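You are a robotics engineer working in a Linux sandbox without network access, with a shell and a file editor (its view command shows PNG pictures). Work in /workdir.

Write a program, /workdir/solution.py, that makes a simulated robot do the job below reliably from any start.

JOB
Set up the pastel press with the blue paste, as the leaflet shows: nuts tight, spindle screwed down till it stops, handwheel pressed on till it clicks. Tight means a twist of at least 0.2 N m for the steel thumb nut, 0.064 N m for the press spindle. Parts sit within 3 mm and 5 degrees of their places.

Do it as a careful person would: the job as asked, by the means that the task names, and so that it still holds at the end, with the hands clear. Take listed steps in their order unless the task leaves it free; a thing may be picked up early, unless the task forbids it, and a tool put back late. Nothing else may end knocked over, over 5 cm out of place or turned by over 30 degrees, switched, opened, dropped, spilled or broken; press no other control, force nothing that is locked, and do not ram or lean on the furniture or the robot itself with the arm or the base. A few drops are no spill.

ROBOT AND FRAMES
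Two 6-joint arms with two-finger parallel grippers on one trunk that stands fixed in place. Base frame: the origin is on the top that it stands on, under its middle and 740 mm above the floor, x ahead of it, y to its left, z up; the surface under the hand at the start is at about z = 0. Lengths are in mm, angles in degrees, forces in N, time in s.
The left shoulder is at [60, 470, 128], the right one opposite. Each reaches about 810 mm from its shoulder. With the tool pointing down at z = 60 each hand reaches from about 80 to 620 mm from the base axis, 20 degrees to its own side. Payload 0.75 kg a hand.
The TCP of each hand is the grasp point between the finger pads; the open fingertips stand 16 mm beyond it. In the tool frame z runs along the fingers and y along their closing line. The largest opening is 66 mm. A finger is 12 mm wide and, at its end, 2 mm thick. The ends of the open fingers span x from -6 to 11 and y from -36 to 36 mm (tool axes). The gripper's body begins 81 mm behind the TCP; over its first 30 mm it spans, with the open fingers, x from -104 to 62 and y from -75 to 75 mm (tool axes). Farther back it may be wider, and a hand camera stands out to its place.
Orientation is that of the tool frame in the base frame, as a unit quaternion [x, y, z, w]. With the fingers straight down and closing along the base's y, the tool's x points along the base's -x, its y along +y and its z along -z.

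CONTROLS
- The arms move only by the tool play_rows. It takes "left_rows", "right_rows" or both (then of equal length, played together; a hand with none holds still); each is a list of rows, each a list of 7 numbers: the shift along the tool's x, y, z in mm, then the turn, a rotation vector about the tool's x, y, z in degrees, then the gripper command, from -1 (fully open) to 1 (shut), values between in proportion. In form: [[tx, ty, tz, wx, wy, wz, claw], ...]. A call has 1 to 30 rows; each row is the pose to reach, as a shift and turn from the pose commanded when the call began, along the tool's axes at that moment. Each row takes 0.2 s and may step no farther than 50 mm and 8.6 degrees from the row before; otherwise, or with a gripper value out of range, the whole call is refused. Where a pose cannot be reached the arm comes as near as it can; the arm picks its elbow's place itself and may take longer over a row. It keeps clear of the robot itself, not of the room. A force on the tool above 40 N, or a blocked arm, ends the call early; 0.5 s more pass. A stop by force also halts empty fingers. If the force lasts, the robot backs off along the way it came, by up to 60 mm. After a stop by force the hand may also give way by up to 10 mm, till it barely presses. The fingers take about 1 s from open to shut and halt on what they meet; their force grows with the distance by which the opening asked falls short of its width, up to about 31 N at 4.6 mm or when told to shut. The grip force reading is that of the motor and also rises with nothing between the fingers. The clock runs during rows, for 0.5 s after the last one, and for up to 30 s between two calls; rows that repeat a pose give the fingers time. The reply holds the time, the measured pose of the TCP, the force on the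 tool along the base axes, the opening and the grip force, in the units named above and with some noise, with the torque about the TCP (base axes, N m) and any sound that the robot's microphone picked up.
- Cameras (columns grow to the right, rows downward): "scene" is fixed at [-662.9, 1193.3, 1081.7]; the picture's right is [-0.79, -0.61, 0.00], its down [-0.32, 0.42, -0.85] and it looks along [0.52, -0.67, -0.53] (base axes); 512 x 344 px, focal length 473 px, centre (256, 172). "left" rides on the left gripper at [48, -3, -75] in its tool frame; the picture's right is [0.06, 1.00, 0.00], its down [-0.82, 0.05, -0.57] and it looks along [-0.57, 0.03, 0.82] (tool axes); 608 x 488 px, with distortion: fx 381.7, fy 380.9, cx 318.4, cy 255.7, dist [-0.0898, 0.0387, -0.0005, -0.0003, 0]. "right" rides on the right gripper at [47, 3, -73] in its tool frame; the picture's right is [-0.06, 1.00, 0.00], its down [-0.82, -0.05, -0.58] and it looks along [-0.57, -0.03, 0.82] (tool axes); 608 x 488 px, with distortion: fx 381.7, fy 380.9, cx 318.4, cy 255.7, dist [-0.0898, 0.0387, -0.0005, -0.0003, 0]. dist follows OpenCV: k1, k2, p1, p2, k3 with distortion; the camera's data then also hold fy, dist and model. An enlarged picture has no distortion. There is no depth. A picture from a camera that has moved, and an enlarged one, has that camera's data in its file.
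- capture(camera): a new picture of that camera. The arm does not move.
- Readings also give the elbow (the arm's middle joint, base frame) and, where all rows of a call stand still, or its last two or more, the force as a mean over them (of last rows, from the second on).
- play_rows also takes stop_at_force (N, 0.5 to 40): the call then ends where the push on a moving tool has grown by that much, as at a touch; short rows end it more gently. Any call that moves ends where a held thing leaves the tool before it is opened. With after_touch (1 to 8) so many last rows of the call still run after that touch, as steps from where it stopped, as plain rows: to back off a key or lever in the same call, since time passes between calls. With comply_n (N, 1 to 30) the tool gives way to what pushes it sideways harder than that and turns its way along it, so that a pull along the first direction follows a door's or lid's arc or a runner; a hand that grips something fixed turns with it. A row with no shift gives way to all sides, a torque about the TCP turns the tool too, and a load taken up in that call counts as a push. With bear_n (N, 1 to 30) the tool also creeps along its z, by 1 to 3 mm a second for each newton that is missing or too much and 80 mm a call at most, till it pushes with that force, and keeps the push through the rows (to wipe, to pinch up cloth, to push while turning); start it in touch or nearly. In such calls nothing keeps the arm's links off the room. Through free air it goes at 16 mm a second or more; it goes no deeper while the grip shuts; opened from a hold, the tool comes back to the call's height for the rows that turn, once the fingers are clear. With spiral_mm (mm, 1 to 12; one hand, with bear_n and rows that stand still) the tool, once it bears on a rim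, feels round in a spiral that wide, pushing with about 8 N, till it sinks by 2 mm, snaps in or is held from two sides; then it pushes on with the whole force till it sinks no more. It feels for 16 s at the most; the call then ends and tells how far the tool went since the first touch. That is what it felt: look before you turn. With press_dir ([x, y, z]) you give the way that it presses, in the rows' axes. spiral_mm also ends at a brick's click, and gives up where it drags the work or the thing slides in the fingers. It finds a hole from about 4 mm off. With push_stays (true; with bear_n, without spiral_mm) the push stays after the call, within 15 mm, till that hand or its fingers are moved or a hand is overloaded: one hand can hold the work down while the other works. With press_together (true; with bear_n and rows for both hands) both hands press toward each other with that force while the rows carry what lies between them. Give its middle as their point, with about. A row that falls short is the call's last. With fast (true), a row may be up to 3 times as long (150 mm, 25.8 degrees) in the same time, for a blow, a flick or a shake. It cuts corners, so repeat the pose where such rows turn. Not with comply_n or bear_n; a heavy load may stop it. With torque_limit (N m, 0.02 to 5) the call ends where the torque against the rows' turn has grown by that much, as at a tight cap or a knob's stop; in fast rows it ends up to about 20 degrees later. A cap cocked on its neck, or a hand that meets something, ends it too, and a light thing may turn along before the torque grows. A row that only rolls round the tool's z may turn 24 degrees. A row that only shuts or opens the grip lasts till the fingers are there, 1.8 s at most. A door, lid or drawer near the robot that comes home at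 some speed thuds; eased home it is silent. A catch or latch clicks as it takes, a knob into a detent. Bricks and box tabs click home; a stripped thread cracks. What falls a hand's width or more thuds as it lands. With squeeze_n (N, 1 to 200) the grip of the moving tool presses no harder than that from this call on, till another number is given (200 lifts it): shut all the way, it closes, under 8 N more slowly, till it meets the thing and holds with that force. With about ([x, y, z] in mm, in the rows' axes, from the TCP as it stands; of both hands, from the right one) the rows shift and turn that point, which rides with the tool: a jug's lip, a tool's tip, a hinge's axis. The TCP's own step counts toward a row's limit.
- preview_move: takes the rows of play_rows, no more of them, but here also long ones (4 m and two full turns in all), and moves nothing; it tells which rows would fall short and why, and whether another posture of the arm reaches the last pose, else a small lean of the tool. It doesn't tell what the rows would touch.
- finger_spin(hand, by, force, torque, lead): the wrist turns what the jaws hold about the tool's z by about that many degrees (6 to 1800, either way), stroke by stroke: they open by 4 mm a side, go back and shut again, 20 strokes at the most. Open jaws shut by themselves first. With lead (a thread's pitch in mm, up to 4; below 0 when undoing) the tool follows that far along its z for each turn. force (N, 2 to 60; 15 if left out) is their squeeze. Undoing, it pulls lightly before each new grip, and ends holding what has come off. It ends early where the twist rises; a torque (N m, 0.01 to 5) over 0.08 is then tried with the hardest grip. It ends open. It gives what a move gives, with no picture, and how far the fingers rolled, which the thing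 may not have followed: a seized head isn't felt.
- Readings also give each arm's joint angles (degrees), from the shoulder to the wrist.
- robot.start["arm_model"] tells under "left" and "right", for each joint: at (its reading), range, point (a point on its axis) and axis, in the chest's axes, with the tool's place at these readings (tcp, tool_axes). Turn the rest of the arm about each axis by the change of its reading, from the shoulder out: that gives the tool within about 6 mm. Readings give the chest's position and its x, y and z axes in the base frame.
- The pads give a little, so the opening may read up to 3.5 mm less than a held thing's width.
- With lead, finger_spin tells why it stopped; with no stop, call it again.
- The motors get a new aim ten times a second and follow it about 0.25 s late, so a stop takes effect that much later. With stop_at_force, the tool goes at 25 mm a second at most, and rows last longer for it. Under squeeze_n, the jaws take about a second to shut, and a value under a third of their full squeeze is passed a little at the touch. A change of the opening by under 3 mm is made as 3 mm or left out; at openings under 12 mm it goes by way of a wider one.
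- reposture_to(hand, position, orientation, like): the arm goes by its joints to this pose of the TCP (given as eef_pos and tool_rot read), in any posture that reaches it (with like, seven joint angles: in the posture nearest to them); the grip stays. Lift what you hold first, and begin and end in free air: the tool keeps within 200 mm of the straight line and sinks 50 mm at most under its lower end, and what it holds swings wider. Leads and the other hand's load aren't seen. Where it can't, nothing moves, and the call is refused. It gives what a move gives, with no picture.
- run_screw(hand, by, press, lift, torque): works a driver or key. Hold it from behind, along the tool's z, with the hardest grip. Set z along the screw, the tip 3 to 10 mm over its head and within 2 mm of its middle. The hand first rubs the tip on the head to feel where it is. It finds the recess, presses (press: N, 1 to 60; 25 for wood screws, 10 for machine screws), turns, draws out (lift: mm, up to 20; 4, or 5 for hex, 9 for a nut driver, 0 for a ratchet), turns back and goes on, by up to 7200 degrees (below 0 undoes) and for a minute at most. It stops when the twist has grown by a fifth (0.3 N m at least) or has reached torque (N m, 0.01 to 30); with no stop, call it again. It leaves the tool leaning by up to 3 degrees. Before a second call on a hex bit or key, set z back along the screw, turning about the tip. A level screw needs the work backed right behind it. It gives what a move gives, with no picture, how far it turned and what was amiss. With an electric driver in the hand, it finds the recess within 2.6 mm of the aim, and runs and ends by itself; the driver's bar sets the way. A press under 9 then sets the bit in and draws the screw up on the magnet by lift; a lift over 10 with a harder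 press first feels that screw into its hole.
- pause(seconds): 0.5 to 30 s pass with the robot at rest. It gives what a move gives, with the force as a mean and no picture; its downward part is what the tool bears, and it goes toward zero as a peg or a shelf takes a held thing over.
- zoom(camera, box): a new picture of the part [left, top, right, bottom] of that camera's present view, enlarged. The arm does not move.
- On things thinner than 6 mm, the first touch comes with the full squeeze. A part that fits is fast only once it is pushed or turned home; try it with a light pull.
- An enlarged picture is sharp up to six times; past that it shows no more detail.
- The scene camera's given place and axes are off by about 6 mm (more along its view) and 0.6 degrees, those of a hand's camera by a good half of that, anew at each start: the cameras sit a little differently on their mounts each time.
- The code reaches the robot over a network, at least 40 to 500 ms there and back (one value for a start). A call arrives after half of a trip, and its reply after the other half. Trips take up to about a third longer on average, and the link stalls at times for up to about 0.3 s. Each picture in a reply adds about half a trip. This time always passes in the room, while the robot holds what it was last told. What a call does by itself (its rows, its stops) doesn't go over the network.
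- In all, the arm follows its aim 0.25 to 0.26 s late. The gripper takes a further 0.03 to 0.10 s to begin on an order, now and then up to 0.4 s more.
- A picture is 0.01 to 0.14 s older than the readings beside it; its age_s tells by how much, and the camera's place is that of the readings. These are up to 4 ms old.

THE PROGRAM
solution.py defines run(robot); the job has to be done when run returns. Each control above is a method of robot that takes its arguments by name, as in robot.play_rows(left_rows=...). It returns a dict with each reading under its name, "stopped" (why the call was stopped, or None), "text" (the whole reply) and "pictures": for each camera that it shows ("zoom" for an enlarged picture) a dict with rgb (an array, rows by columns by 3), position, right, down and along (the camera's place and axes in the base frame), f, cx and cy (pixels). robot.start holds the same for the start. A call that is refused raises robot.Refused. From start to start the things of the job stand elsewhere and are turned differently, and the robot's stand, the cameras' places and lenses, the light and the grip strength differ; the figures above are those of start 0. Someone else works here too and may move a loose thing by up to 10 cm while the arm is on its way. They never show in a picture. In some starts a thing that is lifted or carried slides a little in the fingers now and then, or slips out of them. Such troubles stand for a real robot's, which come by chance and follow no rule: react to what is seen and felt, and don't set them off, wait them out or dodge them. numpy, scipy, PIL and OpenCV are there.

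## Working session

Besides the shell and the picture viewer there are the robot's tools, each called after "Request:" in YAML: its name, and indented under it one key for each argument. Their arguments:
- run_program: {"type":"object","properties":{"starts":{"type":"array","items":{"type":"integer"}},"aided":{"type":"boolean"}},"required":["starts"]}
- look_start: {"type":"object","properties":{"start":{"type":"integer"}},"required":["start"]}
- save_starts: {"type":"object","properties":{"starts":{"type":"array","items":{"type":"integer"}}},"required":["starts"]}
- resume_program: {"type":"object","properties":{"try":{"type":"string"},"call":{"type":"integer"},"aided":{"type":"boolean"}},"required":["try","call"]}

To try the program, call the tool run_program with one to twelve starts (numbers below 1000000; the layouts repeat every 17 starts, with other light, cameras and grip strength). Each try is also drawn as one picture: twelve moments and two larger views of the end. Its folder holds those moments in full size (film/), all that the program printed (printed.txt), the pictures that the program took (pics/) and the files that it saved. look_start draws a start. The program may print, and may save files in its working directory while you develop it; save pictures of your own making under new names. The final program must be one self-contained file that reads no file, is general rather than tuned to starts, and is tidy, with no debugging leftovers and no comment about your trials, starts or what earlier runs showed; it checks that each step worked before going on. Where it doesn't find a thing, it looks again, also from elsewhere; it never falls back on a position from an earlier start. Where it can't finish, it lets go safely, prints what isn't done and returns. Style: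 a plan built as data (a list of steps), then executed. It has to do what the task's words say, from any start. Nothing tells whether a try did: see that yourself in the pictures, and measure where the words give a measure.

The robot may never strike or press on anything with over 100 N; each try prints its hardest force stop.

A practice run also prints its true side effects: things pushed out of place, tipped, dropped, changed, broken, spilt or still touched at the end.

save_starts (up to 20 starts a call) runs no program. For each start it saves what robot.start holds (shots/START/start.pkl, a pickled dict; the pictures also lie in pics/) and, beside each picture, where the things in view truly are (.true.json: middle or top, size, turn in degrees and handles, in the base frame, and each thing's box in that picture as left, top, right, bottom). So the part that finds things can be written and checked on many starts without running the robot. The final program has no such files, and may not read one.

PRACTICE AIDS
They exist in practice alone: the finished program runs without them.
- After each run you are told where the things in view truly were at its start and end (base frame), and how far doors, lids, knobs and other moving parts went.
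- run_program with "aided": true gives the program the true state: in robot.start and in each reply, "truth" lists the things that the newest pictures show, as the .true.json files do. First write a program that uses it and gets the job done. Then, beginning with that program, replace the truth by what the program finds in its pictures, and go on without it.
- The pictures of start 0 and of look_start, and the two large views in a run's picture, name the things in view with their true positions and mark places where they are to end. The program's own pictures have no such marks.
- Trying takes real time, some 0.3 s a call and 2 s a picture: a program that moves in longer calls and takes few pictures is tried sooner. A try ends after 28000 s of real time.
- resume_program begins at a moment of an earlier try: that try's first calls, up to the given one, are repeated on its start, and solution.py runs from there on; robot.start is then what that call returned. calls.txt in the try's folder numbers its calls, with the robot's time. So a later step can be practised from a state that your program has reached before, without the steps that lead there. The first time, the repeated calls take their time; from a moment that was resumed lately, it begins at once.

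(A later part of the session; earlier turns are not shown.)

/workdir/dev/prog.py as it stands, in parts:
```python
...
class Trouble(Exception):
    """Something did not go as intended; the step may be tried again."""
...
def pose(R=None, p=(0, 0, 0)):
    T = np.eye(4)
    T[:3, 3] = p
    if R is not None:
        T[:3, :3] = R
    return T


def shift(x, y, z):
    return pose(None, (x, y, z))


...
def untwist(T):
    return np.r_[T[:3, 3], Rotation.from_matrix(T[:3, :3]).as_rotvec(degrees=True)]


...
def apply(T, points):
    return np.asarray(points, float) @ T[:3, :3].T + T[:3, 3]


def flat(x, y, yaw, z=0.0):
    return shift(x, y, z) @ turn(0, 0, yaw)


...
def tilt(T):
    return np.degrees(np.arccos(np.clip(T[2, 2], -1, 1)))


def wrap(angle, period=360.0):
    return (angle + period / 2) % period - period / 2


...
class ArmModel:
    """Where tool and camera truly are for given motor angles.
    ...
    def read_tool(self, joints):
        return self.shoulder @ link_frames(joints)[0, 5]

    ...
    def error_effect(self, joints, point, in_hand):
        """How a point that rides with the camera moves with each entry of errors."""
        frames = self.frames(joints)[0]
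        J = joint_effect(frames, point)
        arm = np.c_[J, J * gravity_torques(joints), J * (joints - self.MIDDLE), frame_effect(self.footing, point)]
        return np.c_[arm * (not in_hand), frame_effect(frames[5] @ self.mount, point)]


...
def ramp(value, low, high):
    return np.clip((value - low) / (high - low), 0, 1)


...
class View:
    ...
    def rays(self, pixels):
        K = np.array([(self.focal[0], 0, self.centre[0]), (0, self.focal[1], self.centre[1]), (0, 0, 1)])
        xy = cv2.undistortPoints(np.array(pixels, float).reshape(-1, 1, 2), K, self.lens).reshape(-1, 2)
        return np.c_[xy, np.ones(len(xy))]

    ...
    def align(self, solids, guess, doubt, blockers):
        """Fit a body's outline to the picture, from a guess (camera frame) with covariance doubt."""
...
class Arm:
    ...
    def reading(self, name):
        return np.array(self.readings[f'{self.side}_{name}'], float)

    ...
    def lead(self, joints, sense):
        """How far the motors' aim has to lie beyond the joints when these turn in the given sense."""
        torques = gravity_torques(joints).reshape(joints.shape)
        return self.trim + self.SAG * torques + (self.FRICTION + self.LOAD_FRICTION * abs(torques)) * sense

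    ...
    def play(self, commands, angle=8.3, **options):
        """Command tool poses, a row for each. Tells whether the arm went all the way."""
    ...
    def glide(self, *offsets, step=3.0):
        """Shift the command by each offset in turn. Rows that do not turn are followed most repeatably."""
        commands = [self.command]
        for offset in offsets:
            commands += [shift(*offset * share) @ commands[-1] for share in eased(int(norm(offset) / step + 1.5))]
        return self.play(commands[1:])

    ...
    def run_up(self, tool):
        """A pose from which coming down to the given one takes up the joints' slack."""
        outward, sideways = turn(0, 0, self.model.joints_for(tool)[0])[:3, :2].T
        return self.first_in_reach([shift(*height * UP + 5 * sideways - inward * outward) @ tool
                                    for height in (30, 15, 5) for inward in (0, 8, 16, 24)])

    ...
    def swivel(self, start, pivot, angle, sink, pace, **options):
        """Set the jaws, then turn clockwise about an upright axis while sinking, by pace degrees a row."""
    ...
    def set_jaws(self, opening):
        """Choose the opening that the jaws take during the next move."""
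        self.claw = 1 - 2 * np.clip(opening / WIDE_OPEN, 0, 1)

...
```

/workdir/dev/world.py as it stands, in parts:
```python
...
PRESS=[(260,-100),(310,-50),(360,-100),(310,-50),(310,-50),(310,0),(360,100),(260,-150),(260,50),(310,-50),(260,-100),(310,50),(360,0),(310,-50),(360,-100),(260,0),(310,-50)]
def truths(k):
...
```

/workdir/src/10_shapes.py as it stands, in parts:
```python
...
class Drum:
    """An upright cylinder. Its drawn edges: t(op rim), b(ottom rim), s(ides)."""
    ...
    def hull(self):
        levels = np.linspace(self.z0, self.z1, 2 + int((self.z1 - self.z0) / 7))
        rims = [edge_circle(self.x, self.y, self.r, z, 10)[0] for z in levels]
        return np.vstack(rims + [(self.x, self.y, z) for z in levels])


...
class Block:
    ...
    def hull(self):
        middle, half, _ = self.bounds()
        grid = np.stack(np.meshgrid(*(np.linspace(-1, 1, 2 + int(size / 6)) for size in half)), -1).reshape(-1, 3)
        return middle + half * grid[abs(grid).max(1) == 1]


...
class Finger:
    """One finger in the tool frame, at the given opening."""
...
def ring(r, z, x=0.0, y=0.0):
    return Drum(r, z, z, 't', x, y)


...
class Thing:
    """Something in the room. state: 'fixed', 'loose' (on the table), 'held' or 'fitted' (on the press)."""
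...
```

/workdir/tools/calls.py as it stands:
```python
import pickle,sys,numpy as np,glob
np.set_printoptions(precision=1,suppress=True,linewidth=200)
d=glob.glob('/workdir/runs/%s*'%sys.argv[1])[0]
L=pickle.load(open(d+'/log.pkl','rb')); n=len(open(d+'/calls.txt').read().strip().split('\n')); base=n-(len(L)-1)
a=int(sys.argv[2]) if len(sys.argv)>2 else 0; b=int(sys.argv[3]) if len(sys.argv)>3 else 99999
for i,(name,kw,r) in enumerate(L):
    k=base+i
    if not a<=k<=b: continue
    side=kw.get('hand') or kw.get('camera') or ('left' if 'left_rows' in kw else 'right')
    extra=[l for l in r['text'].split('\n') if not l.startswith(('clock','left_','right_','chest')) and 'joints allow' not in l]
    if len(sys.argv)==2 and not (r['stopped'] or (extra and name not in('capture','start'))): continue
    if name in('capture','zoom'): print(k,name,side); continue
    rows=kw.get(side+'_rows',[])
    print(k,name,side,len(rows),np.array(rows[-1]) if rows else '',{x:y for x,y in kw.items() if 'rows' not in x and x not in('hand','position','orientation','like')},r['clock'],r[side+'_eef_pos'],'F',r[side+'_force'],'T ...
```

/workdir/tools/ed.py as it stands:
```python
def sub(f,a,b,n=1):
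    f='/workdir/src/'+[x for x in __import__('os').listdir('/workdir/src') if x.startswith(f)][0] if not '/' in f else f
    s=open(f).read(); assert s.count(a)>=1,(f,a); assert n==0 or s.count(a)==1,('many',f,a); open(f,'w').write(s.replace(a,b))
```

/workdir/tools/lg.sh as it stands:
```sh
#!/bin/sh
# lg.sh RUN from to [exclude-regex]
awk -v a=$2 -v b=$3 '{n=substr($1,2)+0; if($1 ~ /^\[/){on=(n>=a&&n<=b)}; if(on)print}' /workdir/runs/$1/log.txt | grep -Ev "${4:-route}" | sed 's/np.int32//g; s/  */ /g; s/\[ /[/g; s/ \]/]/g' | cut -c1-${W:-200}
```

```bash
cd /workdir && python3 - <<'E'
import sys; sys.path[:0]=['/workdir/dev']
from world import *
for k in range(17):
    print(k,[ (t[1]-PRESS[k][0],t[2]-PRESS[k][1]) for t in truths(k) if t[0]=='spindle'])
print(truths(15))
E
python3 tmp/t9.py 0 1 2 3 4 5 6 7 8 9 10 11 12 13 14 15 16
```

```text
0 [(-230.0, -156.0)]
1 [(104.0, -49.0)]
2 [(-31.0, -141.0)]
3 [(-70.0, -185.0)]
4 [(-49.0, -185.0)]
5 [(-98.0, -230.0)]
6 [(-159.0, -359.0)]
7 [(97.0, -176.0)]
8 [(-133.0, -240.0)]
9 [(-209.0, -171.0)]
10 [(107.0, 26.0)]
11 [(-140.0, -85.0)]
12 [(-131.0, -111.0)]
13 [(-94.0, -135.0)]
14 [(-176.0, -2.0)]
15 [(228.0, -285.0)]
16 [(186.0, -82.0)]
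[('tray', 231.0, 272.0, -133.0), ('die', 37.0, 135.0, -142.0), ('barrel', 384.0, -100.0, -129.0), ('slug', 248.0, 372.0, 174.0), ('piston', 277.0, 167.0, 177.0), ('yoke', 290.0, -278.0, 74.0), ('nut', 147.0, 118.0, 71.0), ('nut', 105.0, -346.0, 80.0), ('spindle', 488.0, -285.0, 105.0), ('handwheel', 389.0, -233.0, -45.0), ('leaflet', 513.0, 405.0, -85.0)]
0 (260, -100)  tra:l10 c15/r0 c41 die:l-58 c41 bar:l58 c55 slu:r-10 c8 pis:r-10 c17 yok:r10 c7 nut:r0 c1/r0:320 nut:r0 c4/r0:270 spi:r0 c1/r0:260 han:r0 c2/r0 c28 8.1s
1 (310, -50)  tra:l0 c5/l0 c39 die:l-58 c38 bar:l10 c21 slu:l-20 c17 pis:l-20 c13 yok:r0 c2 nut:r0 c1/r0:310 nut:r20 c12/l10:160 spi:r0 c6/r0:260 han:r-10 c6/r-10 c41 5.3s
2 (360, -100)  tra:l-32 c34/r0 c42 die:r-58 c47 bar:r0 c0 slu:r0 c2 pis:r-32 c20 yok:r0 c2 nut:r0 c1/r0:310 nut:r10 c14/r10:170 spi:r0 c2/r0:260 han:r0 c2/r0 c32 4.4s
3 (310, -50)  tra:l0 c6/l0 c39 die:l-58 c39 bar:l10 c21 slu:r-10 c10 pis:l-20 c13 yok:r0 c1 nut:r0 c0/r0:310 nut:r-10 c7/l10:160 spi:r-10 c7/r0:260 han:r-10 c7/r-10 c41 7.4s
4 (310, -50)  tra:l-10 c10/l0 c41 die:l45 c39 bar:l10 c21 slu:l-20 c16 pis:l-20 c13 yok:r0 c2 nut:r0 c1/r0:310 nut:r-10 c7/l10:160 spi:r-10 c7/r0:260 han:r-10 c6/r-10 c41 7.3s
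5 (310, 0)  tra:l20 c18/l0 c40 die:l0 c20 bar:r10 c23 slu:l-10 c8 pis:l-10 c6 yok:r20 c37 nut:r-10 c5/r0:260 nut:l0 c0/l0:260 spi:r-20 c11/l20:130 han:l-20 c10/l-20 c57 8.2s
6 (360, 100)  tra:l0 c6/l0 c40 die:l0 c20 bar:l10 c13 slu:l20 c25 pis:l0 c1 yok:r-45 c28 nut:l-10 c6/l10:170 nut:l0 c0/l0:310 spi:r45 c27/l0:260 han:l-32 c18/l0 c32 5.8s
7 (260, -150)  tra:r0 c31/r0 c42 die:r0 c20 bar:r-58 c49 slu:r-32 c28 pis:l-58 c44 yok:r0 c1 nut:r0 c1/r0:320 nut:r32 c18/r0:320 spi:r0 c1/r0:320 han:r0 c1/r0 c27 9.3s
8 (260, 50)  tra:l0 c6/r0 c39 die:l0 c20 bar:l0 c1 slu:l0 c2 pis:l0 c1 yok:r-20 c20 nut:r0 c5/l0:260 nut:l-20 c11/l0:320 spi:r-20 c12/l0:260 han:r-20 c13/l0 c30 3.6s
9 (310, -50)  tra:l0 c6/l0 c39 die:l45 c39 bar:l10 c26 slu:r-20 c18 pis:l20 c15 yok:r0 c2 nut:r-10 c5/r0:310 nut:r20 c12/l10:160 spi:r-10 c6/r0:260 han:r-10 c6/r-10 c41 7.8s
10 (260, -100)  tra:l10 c15/r0 c41 die:l45 c41 bar:r10 c15 slu:r0 c2 pis:r-20 c15 yok:r0 c1 nut:r0 c1/r0:320 nut:r32 c18/r0:270 spi:r0 c0/r0:260 han:r0 c1/r0 c28 7.5s
11 (310, 50)  tra:l0 c6/r0 c41 die:l0 c27 bar:r-58 c49 slu:l0 c2 pis:l0 c1 yok:r20 c16 nut:r-10 c7/r10:160 nut:l-10 c12/l0:310 spi:l-10 c6/l0:260 han:r-32 c19/l-10 c41 5.4s
12 (360, 0)  tra:l0 c5/l0 c39 die:l0 c22 bar:l10 c14 slu:l-10 c10 pis:l-10 c5 yok:r-20 c16 nut:r-10 c6/r0:260 nut:r32 c18/l0:260 spi:l-20 c10/l32:120 han:r-20 c12/l-20 c65 5.0s
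13 (310, -50)  tra:l0 c5/l0 c39 die:l-58 c39 bar:l10 c21 slu:l-20 c16 pis:l-20 c13 yok:r0 c6 nut:r0 c1/r0:310 nut:r-10 c14/l10:160 spi:r-10 c6/r0:260 han:r-10 c7/r-10 c41 8.7s
14 (360, -100)  tra:l32 c79/r0 c40 die:r0 c20 bar:l-58 c76 slu:l32 c38 pis:l-45 c39 yok:-- nut:r0 c0/r0:310 nut:r-10 c6/r10:170 spi:r0 c1/r0:260 han:r0 c2/r0 c32 6.0s
15 (260, 0)  tra:l0 c5/l0 c40 die:l0 c20 bar:r0 c0 slu:l0 c3 pis:l0 c1 yok:r-10 c12 nut:r-10 c5/r0:260 nut:r32 c22/l0:260 spi:r-10 c6/l10:160 han:r-10 c7/l-10 c46 5.3s
16 (310, -50)  tra:l0 c6/l0 c44 die:l45 c38 bar:r-45 c56 slu:l-20 c17 pis:l-20 c14 yok:r0 c2 nut:r0 c1/r0:310 nut:r-10 c13/l10:160 spi:r-10 c5/r0:260 han:r32 c18/r-10 c41 6.6s
```

```bash
cd /workdir && cat > src/40_calib.py <<'E'
# ---------------------------------------------------------------- calibration

Sighting = namedtuple('Sighting', 'model joints thing pose weight slope')


class Calibration:
    """A joint estimate of both arms' errors and of where the things on the table stand.

    It is the least-squares fit to all sightings; one whose thing is None shows the arm's own fingers.
    moves holds, for each thing, the x, y and yaw by which it has been moved from where it was first supposed.
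    """
    SCATTER = vec(0.2, 0.2, 0.25, 0.04, 0.04, 0.04)

    def __init__(self, models):
        self.models, self.things, self.sightings, self.moves = list(models), [], [], np.zeros(0)
        self.spread = np.tile(ArmModel.SPREAD.ravel(), 2)
        self.covariance = np.diag(self.spread ** 2)

    def include(self, thing, spread=3.0):
        if thing is not None and thing not in self.things:
            self.things.append(thing)
            self.moves, self.spread = np.r_[self.moves, 0, 0, 0], np.r_[self.spread, [spread] * 3]
            self.covariance = block_diag(self.covariance, np.eye(3) * spread ** 2)

    def forget(self, thing):
        """Keep what a thing has told about the arms, but no longer say where it is."""
        if thing in self.things:
            stand_in = Thing(thing.kind, thing.pose)
            self.things[self.things.index(thing)] = stand_in
            self.sightings = [s._replace(thing=stand_in) if s.thing is thing else s for s in self.sightings]

    def predict(self, model, joints, thing):
        """Where the camera should see a thing, and how that changes with each unknown."""
        tool = model.tool(joints)
        place = tool if thing is None else thing.pose
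        effect = np.zeros((6, len(self.spread)))
        first = 30 * self.models.index(model)
        effect[:, first:first + 30] = -model.error_effect(joints, place[:3, 3], thing is None)
        if thing in self.things:
            first = 60 + 3 * self.things.index(thing)
            effect[:, first:first + 3] = np.eye(6)[:, (0, 1, 5)]
        return inv(tool @ model.mount) @ place, in_own_axes(place) @ effect

    def expect(self, view, thing):
        """Where a view should show a thing, with the covariance of that."""
        self.include(thing)
        place, effect = self.predict(view.model, view.joints, thing)
        return place, effect @ self.covariance @ effect.T + np.diag(self.SCATTER ** 2) * 9

    def add(self, view, thing, fit):
        self.include(thing)
        scatter = self.SCATTER * (1 if thing is None or thing.kind == 'press' else vec(2, 2, 6, 100, 100, 5))
        own = in_own_axes(np.eye(4) if thing is None else thing.pose)
        kept = np.eye(6) - fit.weight @ np.linalg.inv(fit.weight + own / scatter ** 2 @ own.T)
        self.sightings.append(Sighting(view.model, view.joints, thing, fit.pose, kept @ fit.weight, kept @ fit.slope))
        self.solve()

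    def solve(self):
        for iteration in range(8):
            normal = np.diag(self.spread ** -2.0)
            pull = -normal @ np.r_[np.ravel([model.errors for model in self.models]), self.moves]
            for s in self.sightings:
                place, effect = self.predict(s.model, s.joints, s.thing)
                miss = untwist(inv(s.pose) @ place)
                belief = 1 / (1 + miss @ s.weight @ miss / 40) if iteration > 1 or s is not self.sightings[-1] else 1
                normal += belief * effect.T @ s.weight @ effect
                pull += belief * effect.T @ (s.slope - s.weight @ miss)
            self.covariance = np.linalg.inv(normal)
            change = self.covariance @ pull
            self.moves += change[60:]
            for model, part in zip(self.models, change[:60].reshape(2, 5, 6)):
                model.errors += part
            for thing, (x, y, yaw) in zip(self.things, change[60:].reshape(-1, 3)):
                thing.pose = shift(*thing.at) @ flat(x, y, yaw) @ pose(thing.pose[:3, :3])
            if iteration > 1 and abs(change).max() < 0.02:
                break


E
grep -n "held \|slid" runs/028_*/log.txt | sed 's/  */ /g' | awk '{print $1,$3,$4,$5}' | awk '{k=$2; n[k]++; s[k]=s[k]" "$3"/"$4} END{for(k in n)print k,substr(s[k],1,400)}'; grep -h "check " runs/028_*/log.txt | sed 's/  */ /g' | sort -k3,3 | cut -c1-100
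```

```text
cut  short/stopped
[  1./0.16 1.08/0.29 1.25/0.67 0.12/0.44 0.16/0.93 0.35/-0.55 0.38/-1.15 0.45/-1.13 0.28/-1.52 3.92/-1.69 0.56/-0.61 2.53/0.09 5.07/-0.28 7.31/-0.08
was  not/possible not/possible not/possible not/possible
[-14.75  1.2/-3.19]
[-12.97  1.91/-2.54]
spindle  0.75/155 0.77/155 0.68/163 0.68/163 0.44/201 0.52/199 0.68/178 0.7/179
yoke  0.12/520 0.52/537 0.81/516 0.8/543 0.8/545 0.81/544 0.81/543 0.78/559 0.78/558 0.89/590 0.88/589 0.88/595 0.89/595 0.63/606 0.89/609 0.82/530 0.83/531 0.8/598 0.79/598 0.79/598 0.42/592 0.76/567 0.34/562 0.72/518 0.47/482 0.68/484 0.33/479 0.78/582 0.47/576 0.75/538 0.4/536 0.73/477 0.82/516 0.81/514 0.78/568 0.79/568 0.8/570 0.8/570
barrel  0.81/224 0.8/224 0.92/312 0.78/313 0.88/313 0.89/328 0.84/328 0.94/317 0.89/316 0.95/350 0.92/349 0.95/314 0.9/314 0.82/200 0.81/202 0.91/302 0.85/304
[-3.25  -0.07/-0.32]
[-0.04  0.13/-0.72]
[-2.76  -0.01/-0.68]
slide_home  tray/258.4 tray/232.1 tray/182.3 tray/188.0 tray/183.8 tray/192.1 tray/212.6 tray/184.4 tray/215.2 tray/188.3 tray/184.7
[-0.99  -1.41/0.68]
[-4.06  -0.28/0.45]
[-0.32  0.07/-0.11]
[-13.12  2.22/-2.81]
[-0.23  -0.14/-0.36]
nut  0.93/164 0.94/165 0.92/165 0.86/165 0.94/175 0.95/176 0.88/176 0.82/176 0.87/180 0.88/180 0.79/175 0.85/173 0.91/174 0.92/173 0.83/127 0.87/127 0.92/168 0.94/170 0.9/167 0.89/167 0.83/167 0.94/159 0.97/159 0.83/157 0.78/156 0.85/185 0.9/184 0.9/173 0.86/174
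die  0.89/640 0.89/640 0.85/611 0.86/614 0.86/488 0.84/488 0.82/498 0.84/497 0.85/610 0.85/613 0.86/466 0.84/467 0.85/481 0.84/488 0.86/510 0.85/509
[-13.14  -0.94/-2.12]
handwheel  0.65/434 0.65/433 0.59/470 0.6/454 0.61/454 0.6/451 0.64/458 0.63/457 0.56/496 0.56/496
piston  0.78/188 0.78/188 0.61/213 0.69/213 0.59/217 0.68/217 0.61/200 0.67/200 0.52/226 0.67/229 0.7/183 0.8/185 0.6/341 0.67/319 0.59/207 0.68/207
stopped  in/row
[-0.08  0.17/-0.63]
[-1.61  -1.6/0.42]
[-3.66  -0.05/-0.48]
[-2.42  -0.22/-0.17]
[-3.76  -0.22/0.44]
[-1.71  -0.18/0.1
[-13.08  -0.93/-1.69]
[-12.82  -0.93/-0.81]
slug  0.78/278 0.74/279 0.77/293 0.76/292 0.83/318 0.75/316 0.79/318 0.81/317 0.78/317 0.79/317 0.78/317 0.8/298 0.77/300 0.83/283 0.82/285 0.84/281 0.82/284 0.79/307 0.78/310 0.77/308 0.75/308 0.77/309 0.77/308 0.74/308 0.79/299 0.77/300
[-4.57  -0.73/-0.45]
[-14.8  1.15/-2.91]
[-12.84  -0.91/-1.1
[-14.82  1.22/-3.37]
[-12.95  1.84/-1.92]
tray  0.91/277 0.36/268 0.94/254 0.29/259 0.97/240 0.97/267 0.99/285 0.87/283 0.86/282 0.88/295 0.99/291 0.87/338 0.89/326 0.92/298 0.98/294 0.94/281 0.91/283 0.85/295 0.92/242 0.92/281 0.99/281 0.91/276 0.96/278 0.96/278 0.92/277 0.95/277 0.88/249 1.0/230 0.97/260 0.98/259
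[150] check barrel 0.77 175 [ 0.47 0.47 2.39 0.26 -0.37 -0. ]
[154] check barrel 0.73 197 [-0.76 0.13 0.46 0.16 0. 0. ]
[160] check barrel 0.74 186 [ 0.87 -0.06 2.13 0.51 -1.77 0. ]
[161] check barrel 0.78 174 [0.78 0.68 2.34 0.27 0.07 0. ]
[161] check barrel 0.78 250 [ 0.69 -0.26 0.11 -0.27 -0.29 -0. ]
[167] check barrel 0.73 307 [ 0.49 0.18 -0.16 0. 0.29 0. ]
[185] check barrel 0.71 312 [-1.22 -0.01 -0.19 -0.03 0.22 -0. ]
[194] check barrel 0.79 178 [ 0.22 0.71 2.1 0.38 -0.2 -0. ]
[125] check die 0.72 442 [-1.45 -0.33 0.17 0.05 0.29 -0. ]
[128] check die 0.8 428 [ 0.35 -0.2 0.19 -0.01 -0.05 0. ]
[129] check die 0.89 451 [ 0.34 -0.38 -0.23 0.02 -0.15 0. ]
[133] check die 0.91 452 [-0.14 -0.8 -0.22 -0.01 0.03 0. ]
[134] check die 0.76 424 [-0.01 0.02 0.15 0.06 0.35 -0. ]
[145] check die 0.84 425 [ 0.15 -0.83 0.32 0.21 -0.28 0. ]
[156] check die 0.88 462 [ 0.27 -0.09 -0.41 0.02 -0.11 -0. ]
[164] check die 0.7 447 [-0.32 0.32 0.17 -0.02 0.21 0. ]
[450] check handwheel 0.67 334 [ 0.44 -1.05 -0.45 -0.17 0.11 -0. ]
[463] check handwheel 0.65 329 [ 0.26 0.11 -0.01 -0.18 -0.02 -0. ]
[551] check handwheel 0.66 334 [-0.39 -0.18 -0.27 -0.15 0.01 -0. ]
[565] check handwheel 0.69 315 [ 0.55 -1.17 -0.19 -0.03 -0.03 -0. ]
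[569] check handwheel 0.64 360 [ 0.3 0.85 -0.04 -0.04 -0.04 0. ]
[578] check handwheel 0.68 312 [-0.01 0.42 0.26 -0.14 -0.08 -0. ]
[749] check handwheel 0.66 355 [-0.32 -0.04 -0.37 -0.15 0.11 0. ]
[765] check handwheel 0.65 353 [ 0.41 0.06 0.01 -0.02 0.02 0. ]
[254] check nut 0.87 134 [-0.85 0.21 2.18 0.07 -1.23 0. ]
[257] check nut 0.87 132 [-0.64 -0.01 2.06 -0.22 -1.27 -0. ]
[267] check nut 0.85 126 [-0.58 0.36 2.24 0.51 -1.73 0. ]
[267] check nut 0.86 130 [-0.37 0.15 1.95 0.31 -1.12 -0. ]
[288] check nut 0.79 128 [ 0.49 0.04 2.17 0.49 1. -0. ]
[292] check nut 0.88 134 [-0.55 -0.18 1.23 -0.06 -1.13 -0. ]
[303] check nut 0.84 126 [ 0.16 -0.25 2.55 0.86 0.62 -0. ]
[305] check nut 0.81 129 [-0.17 0.14 2.03 0.72 0.92 -0. ]
[314] check nut 0.77 135 [-0.77 0.04 1.82 -0.02 -0.61 0. ]
[317] check nut 0.93 123 [ 0.07 0.18 1.98 0.63 1.07 -0. ]
[326] check nut 0.77 136 [-0.67 0.13 1.58 0.12 -0.86 0. ]
[340] check nut 0.9 126 [ 0.16 -0.05 2.2 0.9 0.44 -0. ]
[341] check nut 0.81 122 [-0.79 -0.01 3.25 -0.13 -0.38 -0. ]
[341] check nut 0.94 116 [ 0.2 0.14 3.31 -0.64 -1.97 -0. ]
[350] check nut 0.89 131 [-0.66 0.03 1.66 -0.39 -1.13 -0. ]
[355] check nut 0.78 138 [ 0.44 -0.28 1.7 1.1 0.86 0. ]
[358] check nut 0.85 137 [-0.76 0.21 2.04 0.14 -1.28 -0. ]
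[364] check nut 0.77 147 [ 0.19 -0.14 7.71 -0.72 -1.05 -0. ]
[365] check nut 0.81 127 [ 0.45 -0.2 2.48 -0.2 0.48 0. ]
[404] check nut 0.72 137 [ 0.55 -0.16 2.93 -0.27 0.33 0. ]
[412] check nut 0.87 133 [ 0.17 0.21 1.73 1.09 0.22 -0. ]
[413] check nut 0.89 125 [ 0.12 0.09 1.72 0.81 0.71 -0. ]
[437] check nut 0.73 142 [-0.91 0.09 1.37 0.13 -0.78 0. ]
[437] check nut 0.84 129 [-1.1 0.03 2.33 -0.24 -0.7 -0. ]
[476] check nut 0.92 125 [ 0.49 -0.18 1.79 0.71 0.56 0. ]
[621] check nut 0.73 142 [ 0.61 -0.38 0.8 -0.23 -1.07 0. ]
[208] check piston 0.62 150 [-0.99 -0.21 1.84 0.24 0.7 0. ]
[210] check piston 0.59 150 [-0.05 0.08 1.82 0.3 0.42 -0. ]
[211] check piston 0.8 143 [-0.6 -0.94 0.82 -0.3 0.97 -0. ]
[212] check piston 0.66 150 [-0.55 -0.69 0.53 0.12 1.33 0. ]
[215] check piston 0.79 147 [-2.31 -0.25 1.67 0.19 0.96 0. ]
[220] check piston 0.86 173 [-0.43 0.29 -0.02 0.03 0.35 -0. ]
[253] check piston 0.86 144 [-0.31 -0.42 1.46 0.04 0.33 -0. ]
[294] check piston 0.79 141 [-0.76 -0.92 -0.09 -0.2 0.47 0. ]
[186] check slug 0.0 0 [0. 0. 0. 0. 0. 0.]
[186] check slug 0.0 0 [0. 0. 0. 0. 0. 0.]
[186] check slug 0.0 0 [0. 0. 0. 0. 0. 0.]
[187] check slug 0.0 0 [0. 0. 0. 0. 0. 0.]
[189] check slug 0.0 0 [0. 0. 0. 0. 0. 0.]
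[197] check slug 0.0 0 [0. 0. 0. 0. 0. 0.]
[231] check slug 0.0 0 [0. 0. 0. 0. 0. 0.]
[271] check slug 0.0 0 [0. 0. 0. 0. 0. 0.]
[379] check spindle 0.86 113 [ 0.35 0.26 -0.12 0.25 -0.54 -0. ]
[416] check spindle 0.89 112 [-0.7 0.55 -0.23 0.68 0.36 -0. ]
[430] check spindle 0.67 129 [ 0.39 0.06 0.52 -0.04 -0.75 -0. ]
[498] check spindle 0.85 105 [-0.09 0.05 0.35 0.01 -0.18 0. ]
[528] check spindle 0.76 133 [ 0.51 0.49 1.46 1. -0.62 0. ]
[540] check spindle 0.93 105 [-0.18 0.57 -0.69 0.38 0.19 0. ]
[649] check spindle 0.68 125 [ 0.24 0.42 -0.01 0.48 -0.06 0. ]
[711] check spindle 0.91 111 [-0.27 0.38 -0.86 0.11 0.15 0. ]
[102] check tray 0.38 117 [ 0.07 -0.76 0.36 0.09 -0.65 -0.33]
[104] check tray 0.54 93 [-0.08 1.24 0.29 -0.06 -0.63 -0.61]
[104] check tray 0.98 92 [ 0.13 -0.69 -1.47 0.16 -0.17 1.52]
[105] check tray 0.98 95 [ 0.66 1.34 1.66 -0.21 0.19 0.04]
[107] check tray 0.98 91 [ 0.61 -0.99 1.66 0.18 -0.14 0.39]
[108] check tray 0.63 93 [-0.22 0.42 1.52 0. -0.19 1.22]
[108] check tray 0.97 87 [ 0.21 -0.56 -1.49 0.25 -0.09 0.11]
[112] check tray 1.0 176 [-0.82 1.34 1.11 0. 0.36 0.24]
[115] check tray 0.64 87 [ 0.01 -1.19 1.8 0.1 -0.12 0.57]
[130] check tray 0.98 91 [ 0.51 1.32 1.83 0.05 -0.13 0.6 ]
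[86] check tray 0.98 182 [-1.83 0.93 0.7 0.06 0.54 -0.02]
[87] check tray 1.0 140 [ 0.07 -1.22 1.31 0.11 -0.87 0.09]
[88] check tray 1.0 143 [-0.01 0.33 0.95 0. -0.17 0.5 ]
[89] check tray 0.71 127 [ 0.09 -1.98 -1.73 0.15 -0.39 -0.67]
[89] check tray 0.8 137 [-0.32 -1.91 -0.73 0.18 2.12 -0.08]
[89] check tray 1.0 133 [ 0.09 -1.06 1.36 0.12 -1.12 0.02]
[91] check tray 0.97 134 [ 0.02 -1.73 -1.55 0.13 -0.11 0.03]
[91] check tray 1.0 133 [ 0.02 -1.96 1.62 0.18 -0.67 0.44]
[95] check tray 0.96 133 [ 0.06 2.15 -1.95 -0.21 -0.34 -0.47]
[96] check tray 0.99 154 [-4.42 1.26 -2.1 -0.16 0.18 0.78]
[235] check yoke 0.83 398 [-0.52 0.37 -0.55 0.06 0.13 -0.21]
[237] check yoke 0.85 375 [-0.66 0.54 -0.76 0.18 0.15 0.11]
[244] check yoke 0.86 381 [-0.95 0.21 -0.56 -0.12 -0.07 0.22]
[247] check yoke 0.84 380 [-0.8 0.28 -0.49 0.09 0.1 0.25]
[267] check yoke 0.93 399 [ 0.73 0.71 -0.79 -0.09 0.15 -0.14]
[331] check yoke 0.84 377 [-0.61 0.15 -0.42 0.04 -0.01 -0.24]
[332] check yoke 0.85 395 [-1.1 0.39 -0.59 0.1 0.04 0.26]
```

```bash
cd /workdir && python3 - <<'E'
import sys; sys.path.insert(0,'tools')
from ed import sub
sub('00',"from scipy.sparse.csgraph","from scipy.linalg import block_diag\nfrom scipy.sparse.csgraph")
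sub('00',"from dataclasses import","from copy import copy\nfrom dataclasses import")
sub('00','''def wrap(angle, period=360.0):
    return (angle + period / 2) % period - period / 2
''','''def in_own_axes(T):
    """The matrix that takes a twist from the room's axes to those of a pose."""
    return np.kron(np.eye(2), T[:3, :3].T)
''')
# hollow drums
sub('10','''    """An upright cylinder. Its drawn edges: t(op rim), b(ottom rim), s(ides)."""''','''    """An upright cylinder or tube. Its drawn edges: t(op rim), b(ottom rim), s(ides)."""''')
sub('10','''    y: float = 0.0

    def edges(self, eye, step):
        lines = [edge_circle''','''    y: float = 0.0
    bore: float = 0.0

    def edges(self, eye, step):
        lines = [edge_circle''')
sub('10','''        enter, leave = np.maximum((-b - root) / a, ends.min(1)), np.minimum((-b + root) / a, ends.max(1))
        return np.maximum(enter, 0) < np.minimum(leave, 1)
''','''        enter = np.maximum((-b - root) / a, ends.min(1)).clip(min=0)
        leave = np.minimum((-b + root) / a, ends.max(1)).clip(max=1)
        if self.bore:
            return (enter < leave) & (norm([off + t[:, None] * rays[:, :2] for t in (enter, leave)], axis=2).max(0) > self.bore)
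        return enter < leave
''')
sub('10',"[Drum(24.93, 1, 69.25), Drum(24, 0, 70, ''), ring(20.25, 70)]","[Drum(24.93, 1, 69.25, bore=20.25), Drum(24, 0, 70, '', bore=20.25), ring(20.25, 70)]")
sub('10','''        return apply(self.pose, hull(self.solids))[:, 2].max()
''','''        return apply(self.pose, hull(self.solids))[:, 2].max()

    @property
    def is_round(self):
        return isinstance(self.solids[0], Drum)
''')
sub('70',"is_round(thing)","thing.is_round")
sub('60',"is_round(thing)","thing.is_round")
# view
sub('30','''    def from_above(self''','''    def best_fit(self, solids, guesses, blockers):
        """Fit from several guesses, each with its doubt; the first is given up only for one that is clearly better."""
        fits = [self.align(solids, guess, doubt, blockers) for guess, doubt in guesses]
        rival = max(fits, key=lambda fit: fit.score * (fit.count >= 25))
        return rival if rival.score > fits[0].score + 0.12 else fits[0]

    def from_above(self''')
sub('30','''    def project(self, points):''','''    def imagined(self, model, joints):
        """What the lens would take in from another posture."""
        other = copy(self)
        other.model, other.joints, other.robot = model, joints, []
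        other.fingers = [Finger(WIDE_OPEN, 1), Finger(WIDE_OPEN, -1)]
        return other

    def project(self, points):''')
sub('50','''WIDE_OPEN = 66.0


def eased''','''def eased''')
sub('10','''POST_Y, SHOULDER_Z, STUD_Z = 58.0, 156.0, 184.0
''','''WIDE_OPEN = 66.0
POST_Y, SHOULDER_Z, STUD_Z = 58.0, 156.0, 184.0
''')
# arm
sub('50','''        self.held, self.hold = None, None
''','''        self.held, self.hold = None, None
        self.clicks, self.mishaps = 0, np.zeros((0, 6))
''')
sub('50','''    def call(self, control, **arguments):
        reply = getattr(self.robot, control)(**arguments)
        self.readings.update(reply)
''','''    @property
    def twist(self):
        """The clockwise torque about the upright, from the last joint alone, which has the least friction."""
        along = self.model.read_tool(self.joints)[:3, 2]
        return along @ self.reading('wrist_torque') / self.tool[2, 2]

    def wariness(self, postures):
        """A cost for postures like those in which something has gone wrong."""
        return 15 * ramp(abs(postures[:, None] - self.mishaps).max(2), 45, 15).sum(1)

    def call(self, control, **arguments):
        try:
            reply = getattr(self.robot, control)(**arguments)
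        except self.robot.Refused as refusal:
            raise Trouble(f'the {self.side} arm refuses to move ({refusal})') from refusal
        self.readings.update(reply)
        self.clicks += 'snap' in reply['text']
''')
sub('50','''        try:
            self.call('reposture_to', hand=self.side, position=command[:3, 3].tolist(),
                      orientation=Rotation.from_matrix(command[:3, :3]).as_quat().tolist(),
                      like=np.insert(aim * self.signs, 2, 0).tolist())
        except self.robot.Refused:
            log('   ! anchor refused')  #D
            return
        self.command, self.anchored = command, True
''','''        with suppress(Trouble):
            self.call('reposture_to', hand=self.side, position=command[:3, 3].tolist(),
                      orientation=Rotation.from_matrix(command[:3, :3]).as_quat().tolist(),
                      like=np.insert(aim * self.signs, 2, 0).tolist())
            self.command, self.anchored = command, True
        log('   anchored', self.anchored)  #D
''')
sub('00',"from copy import copy","from contextlib import suppress\nfrom copy import copy")
sub('50','''    def run_up(self, tool):
        """A pose from which coming down to the given one takes up the joints' slack."""''','''    def run_up(self, tool, most=30):
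        """A pose, up to so many mm higher, from which coming down to the given one takes up the joints' slack."""''')
sub('50',"for height in (30, 15, 5) for inward","for height in np.arange(most, 0, -12.5) for inward")
sub('50','''            if norm(miss[:2]) < within * (1 + 0.15 * attempt) and -4 < miss[2] < 2:
                return
            if not self.glide(miss + run_up, -run_up, step=10):
''','''            if norm(miss[:2]) < within * (1 + 0.2 * attempt) and -6 < miss[2] < 2.5:
                return
            if not self.glide(miss / np.sqrt(1 + 1.5 * attempt) + run_up, -run_up, step=10):
''')
sub('50',"for attempt in range(8):","for attempt in range(10):")
sub('50','''        """Set the jaws, then turn clockwise about an upright axis while sinking, by pace degrees a row."""
        if tilt(start) > 179:
            shares = np.r_[0, eased(int(abs(angle) / pace + 2.3))]
            return self.play([self.command @ twist(vec(0, 0, sink, 0, 0, angle) * s) for s in shares], 24, **options)
        self.play([self.command])
        shares = eased(int(abs(angle) / min(pace, 7.5) + 2.3))
''','''        """Turn clockwise about an upright axis while sinking. Tells whether the arm went all the way."""
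        if tilt(start) > 179:
            shares = eased(int(abs(angle) / 22 + 2.3))
            return self.play([self.command @ twist(vec(0, 0, sink, 0, 0, angle) * s) for s in shares], 24, **options)
        shares = eased(int(abs(angle) / 7.5 + 2.3))
''')
sub('50',"def swivel(self, start, pivot, angle, sink, pace, **options):","def swivel(self, start, pivot, angle, sink, **options):")
sub('50','''        self.play([self.command], **options)

''','''        self.play([self.command], **options)

    def close_on(self, thing, squeeze):
        """Shut the jaws on a thing, with the lead taken out of the command so that the arm does not creep on."""
        self.set_jaws(0)
        self.play([self.model.read_tool(self.joints + self.lead(self.joints, 0))] * 2, squeeze_n=squeeze)
        if abs(self.opening + 1 - GRIPS[thing.kind].width) > 3:
            raise Trouble(f'the {thing.kind} was not gripped')

''')
# room
sub('55',"FAR, LOOSE_HEIGHT = 40.0, 73.0","FAR, TRAVEL_HEIGHT = 40.0, 88.0")
sub('55',"floor = 0 if arm.held else LOOSE_HEIGHT + 10 - margin","floor = TRAVEL_HEIGHT - margin")
E
W=170 sh tools/lg.sh 028_start10 255 330 "route|settle"; python3 tools/calls.py 028_start10 272 282
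```

```text
[256] sight nut 0.78 126 [1.09 0.76 1.34 -0.03 0.01 -0.]
[258] sight nut 0.8 167 [0.25 0.32 0.93 -0.02 -0.01 -0.]
[260] lower 17.14 [258.87 -159.41] [0.9 3.2 2.2]
[261] lower 8.91 [258.58 -159.92] [1.6 3.1 2.9]
[262] lower 2.45 [258.35 -160.33] [2.3 3.3 1.6]
[263] lower 0.12 [258.44 -160.37] [1.1 2.6 2.3]
[263] lower -0.88 [258.44 -160.37] [1.1 2.6 2.3]
[264] turn 320 320 0.1 25.1 [-0.08 -0.14 0.04] [2. 7. 2.1] [0.66 0.05 -1.02]
[265] lower -1.56 [259.1 -160.9] [2.3 3.9 2.3]
[266] turn 320 320 0.1 25.8 [-0.09 -0.15 0.02] [-0.1 3. 2.2] [0.2 -0.7 -1.32]
[267] lower -1.97 [258.67 -161.08] [2.1 3. 1.7]
[268] turn 320 320 0.1 25.3 [0.15 -0.11 0.07] [1.7 3. 1.3] [0.26 -1.08 -1.7]
[269] lower -2.08 [258.75 -161.5] [1. 1.2 0.3]
[270] turn 320 320 0.1 25.3 [0.13 0. 0.05] [2.8 5.5 0.5] [0.63 0.48 -1.63]
[271] lower -1.8 [258.49 -161.3] [0.1 1. 0.1]
[272] turn 320 320 0.1 25.5 [0.12 -0.14 0.01] [0.3 1.8 -1.5] [0.53 -0.37 -1.4]
[273] lower -1.5 [258.83 -161.25] [-0.2 0.8 1.]
[274] turn 320 320 0.1 25.1 [0.11 -0.13 0.01] [2.2 5. -0.7] [0.64 0.55 -1.19]
[275] lower -1.34 [258.82 -160.93] [1. 2.5 2.1]
[276] turn 157.6 157.6 0.1 25.3 [0.22 -0.05 0.04] [2.7 7. 0.1] [0.92 1.49 -0.62]
[277] lower -1.59 [259.05 -160.9] [-0.6 -0.1 -0.1]
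[278] ! stopped in row 18 (right hand): the torque grew by the amount asked; the commanded pose is now the measured one []
[278] ! cut short stopped in row 18 (right hand): the torque grew by the amount asked; the commanded pose is now the measured one
[278] turn 150 90.38 0.1 25.3 [-0.15 0.23 -0.1] [1.1 -0.1 0.6] [-0.83 2.57 -0.64]
[281] run down, left 140.0
[281] lower -1.13 [257.32 -156.96] [-0.1 0.1 -1.]
[282] ! stopped in row 10 (right hand): the torque grew by the amount asked; the commanded pose is now the measured one []
[282] ! cut short stopped in row 10 (right hand): the torque grew by the amount asked; the commanded pose is now the measured one
[282] turn 45 17.98 0.3 25.3 [-0.06 0.05 -0.14] [-0.2 -0.5 0.2] [0.88 0.86 0.12]
[288] check nut 0.79 128 [0.49 0.04 2.17 0.49 1. -0.]
[288] TRUTH nut true-believed [-0.08 0.09 -0.5] at [0. -58. 177.] yaw -111.0 tilt 0 believed tilt 0.0
[289] CHECKPOINT done 7 nut 612.5
[289] ACTION deliver nut 612.5
[289] GRIP nut right cost 6.78 lean 0.0 [102.48 -326.59 0.]
[291] sight nut 0.87 103 [-0.06 -0.38 1.1 0.02 -0. -0.01]
[293] sight nut 0.9 166 [0.07 -0.29 0.66 0.05 -0.02 -0.]
[293] lower 16.0 [102.72 -326.82] [-0.4 1.1 2.6]
[294] lower 8.58 [102.9 -327.53] [-0.7 -0.4 2.5]
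[295] lower 1.75 [103.21 -326.96] [0.3 -0.6 2.5]
[296] lower 1.53 [103.03 -327.26] [0.6 -0.1 3.]
[297] lower 1.28 [103.13 -327.48] [-0.1 0. 2.4]
[298] lower 1.0 [103.01 -327.51] [0. -0.2 2.8]
[299] lower 0.73 [102.98 -327.72] [1.1 0.1 1.7]
[300] gripped [-1.62 0.78 0.72] 25.5 33.7 [0.3 1. 5.7]
[303] held nut 0.79 175 [-0.48 -0.1 -0.7 -0.01 -0.05 0.] slid 0.87 [-0.74 -0.11 -0.34 -0.05 -0.91 -0.]
[303] sight press 0.95 87 [-0.21 -0.08 -0.06 -0.02 -0.01 -0.03]
[303] hover [0.86 5.39 32.37 0.06 -0.93 -0.35]
[303] TRUTH nut true-believed [0.29 -0.33 -0.87] at [-4. 61. 226.] yaw -36.0 tilt 0 believed tilt 0.93
[309] held nut 0.85 173 [0.02 0.02 -0.07 -0.01 0.04 -0.] slid 0.84 [0.09 0.02 -0.16 -0.02 0.38 -0.]
[309] sight press 0.97 93 [-0.09 -0.02 -0.16 -0.02 -0.02 -0.04]
[309] hover [-0.18 -0.41 2.29 -0.11 -0.23 -0.29]
[309] TRUTH nut true-believed [-0.24 0.38 -0.79] at [0. 58. 196.] yaw -37.0 tilt 0 believed tilt 0.26
[309] lower 11.58 [258.45 -43.69] [2.7 6.4 2.6]
[310] lower 4.61 [258.78 -43.08] [3.1 5.5 1.8]
[311] lower 0.61 [258.04 -43.52] [2.8 7.9 3.6]
[311] lowered 0.61 [-0.21 -0.16 0.61 0.23 -0.02 -0.29]
[314] check nut 0.77 135 [-0.77 0.04 1.82 -0.02 -0.61 0.]
[314] TRUTH nut true-believed [-0. -0. -0.2] at [0. 58. 185.] yaw -38.0 tilt 0 believed tilt 0.0
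[314] ACTION screw_down nut 656.9
[314] STROKE right 260 0.0
[316] sight nut 0.72 101 [0.51 0.49 0.93 0. 0.01 0.]
[318] sight nut 0.82 158 [0.28 0.34 0.86 0.01 0.02 0.]
[319] lower 16.85 [256.92 -43.27] [2.4 7.5 3.7]
[320] lower 9.79 [257.35 -42.7] [3.2 5.5 2.2]
[321] lower 2.68 [257.49 -42.96] [3.2 6.3 1.9]
[322] lower 0.24 [257.49 -43.03] [2.1 7. 2.]
[322] lower -0.76 [257.49 -43.03] [2.1 7. 2.]
[323] turn 260 260 0.1 25.3 [-0.06 -0.08 0.03] [4. 10.8 0.5] [0.99 0.61 -0.48]
[324] lower -0.38 [258. -44.22] [3.2 5.8 1.5]
[325] turn 260 260 0.1 25.5 [-0.09 0. 0.03] [4. 8.1 0.1] [1.3 0.01 0.54]
[326] lower -0.01 [257.98 -44.38] [3.2 5.5 2.6]
[327] turn 260 260 0.1 25.3 [-0.04 -0.05 0.04] [2.9 6.8 0.] [0.87 0.66 0.85]
[328] lower -0.0 [257.37 -45.14] [-0.6 -0.3 -2.7]
[329] turn 260 260 0.1 25.3 [0.13 -0.15 0.02] [2.1 4.7 -0.7] [1.27 0.04 1.63]
[330] lower 1.09 [258.04 -45.08] [2. 5.4 2.6]
272 play_rows right 17 [ -0.   -0.    1.1  -0.    0.  -40.    1. ] {'torque_limit': 0.1, 'squeeze_n': 200} 565.6 [261.2, -157.0, 189.1] F [0.3, 1.8, -1.5] T [0.12, -0.14, 0.01] w 25.5 32.7 None []
273 play_rows right 17 [ 0.   0.   0.   0.  -0.  40.  -0.2] {} 569.9 [261.4, -158.7, 188.8] F [-0.2, 0.8, 1.0] T [-0.04, 0.04, -0.02] w 38.4 0.1 None []
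274 play_rows right 17 [  0.    0.    1.1  -0.    0.  -40.    1. ] {'torque_limit': 0.1, 'squeeze_n': 200} 575.0 [261.2, -156.0, 188.2] F [2.2, 5.0, -0.7] T [0.11, -0.13, 0.01] w 25.1 33.1 None []
275 play_rows right 17 [ 0.   0.   0.   0.  -0.  40.  -0.2] {} 579.3 [261.5, -158.4, 187.9] F [1.0, 2.5, 2.1] T [-0.08, 0.07, -0.04] w 38.2 0.0 None []
276 play_rows right 13 [  0.    0.    0.5   0.    0.  157.6   1. ] {'torque_limit': 0.1, 'squeeze_n': 200} 584.9 [261.4, -155.2, 187.5] F [2.7, 7.0, 0.1] T [0.22, -0.05, 0.04] w 25.3 33.2 None []
277 play_rows right 13 [   0.     0.     0.    -0.    -0.  -157.6   -0.2] {} 588.4 [261.6, -158.4, 187.1] F [-0.6, -0.1, -0.1] T [0.09, -0.1, 0.0] w 38.4 0.1 None []
278 play_rows right 28 [ -0.    0.    0.5   0.    0.  150.    1. ] {'torque_limit': 0.1, 'squeeze_n': 200} 595.4 [259.7, -154.1, 186.9] F [1.1, -0.1, 0.6] T [-0.15, 0.23, -0.1] w 25.3 33.0 stopped in row 18 (right hand): the torque grew by the amount asked; the commanded pose is now the measured one ['stopped in row 18 (right hand): the torque grew by the amount asked; the commanded pose is now the measured one']
279 play_rows right 1 [ 0.   0.   0.   0.   0.   0.  -0.2] {} 596.5 [259.8, -154.1, 186.9] F [-0.2, -0.4, 0.2] T [-0.03, 0.04, -0.02] w 38.4 0.1 None []
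280 reposture_to right 0  {} 597.4 [259.9, -154.4, 186.9] F [0.8, 0.0, -0.6] T [0.13, -0.06, 0.04] w 38.4 0.1 None []
281 play_rows right 7 [  0.    0.    0.   -0.    0.  -90.4  -0.2] {} 599.4 [259.9, -154.4, 187.2] F [-0.1, 0.1, -1.0] T [-0.01, 0.04, -0.01] w 38.4 0.0 None []
282 play_rows right 18 [ 0.  0.  0. -0. -0. 45.  1.] {'torque_limit': 0.3, 'squeeze_n': 200} 604.0 [261.3, -155.7, 187.6] F [-0.2, -0.5, 0.2] T [-0.06, 0.05, -0.14] w 25.3 32.8 stopped in row 10 (right hand): the torque grew by the amount asked; the commanded pose is now the measured one ['stopped in row 10 (right hand): the torque grew by the amount asked; the commanded pose is now the measured one']
```

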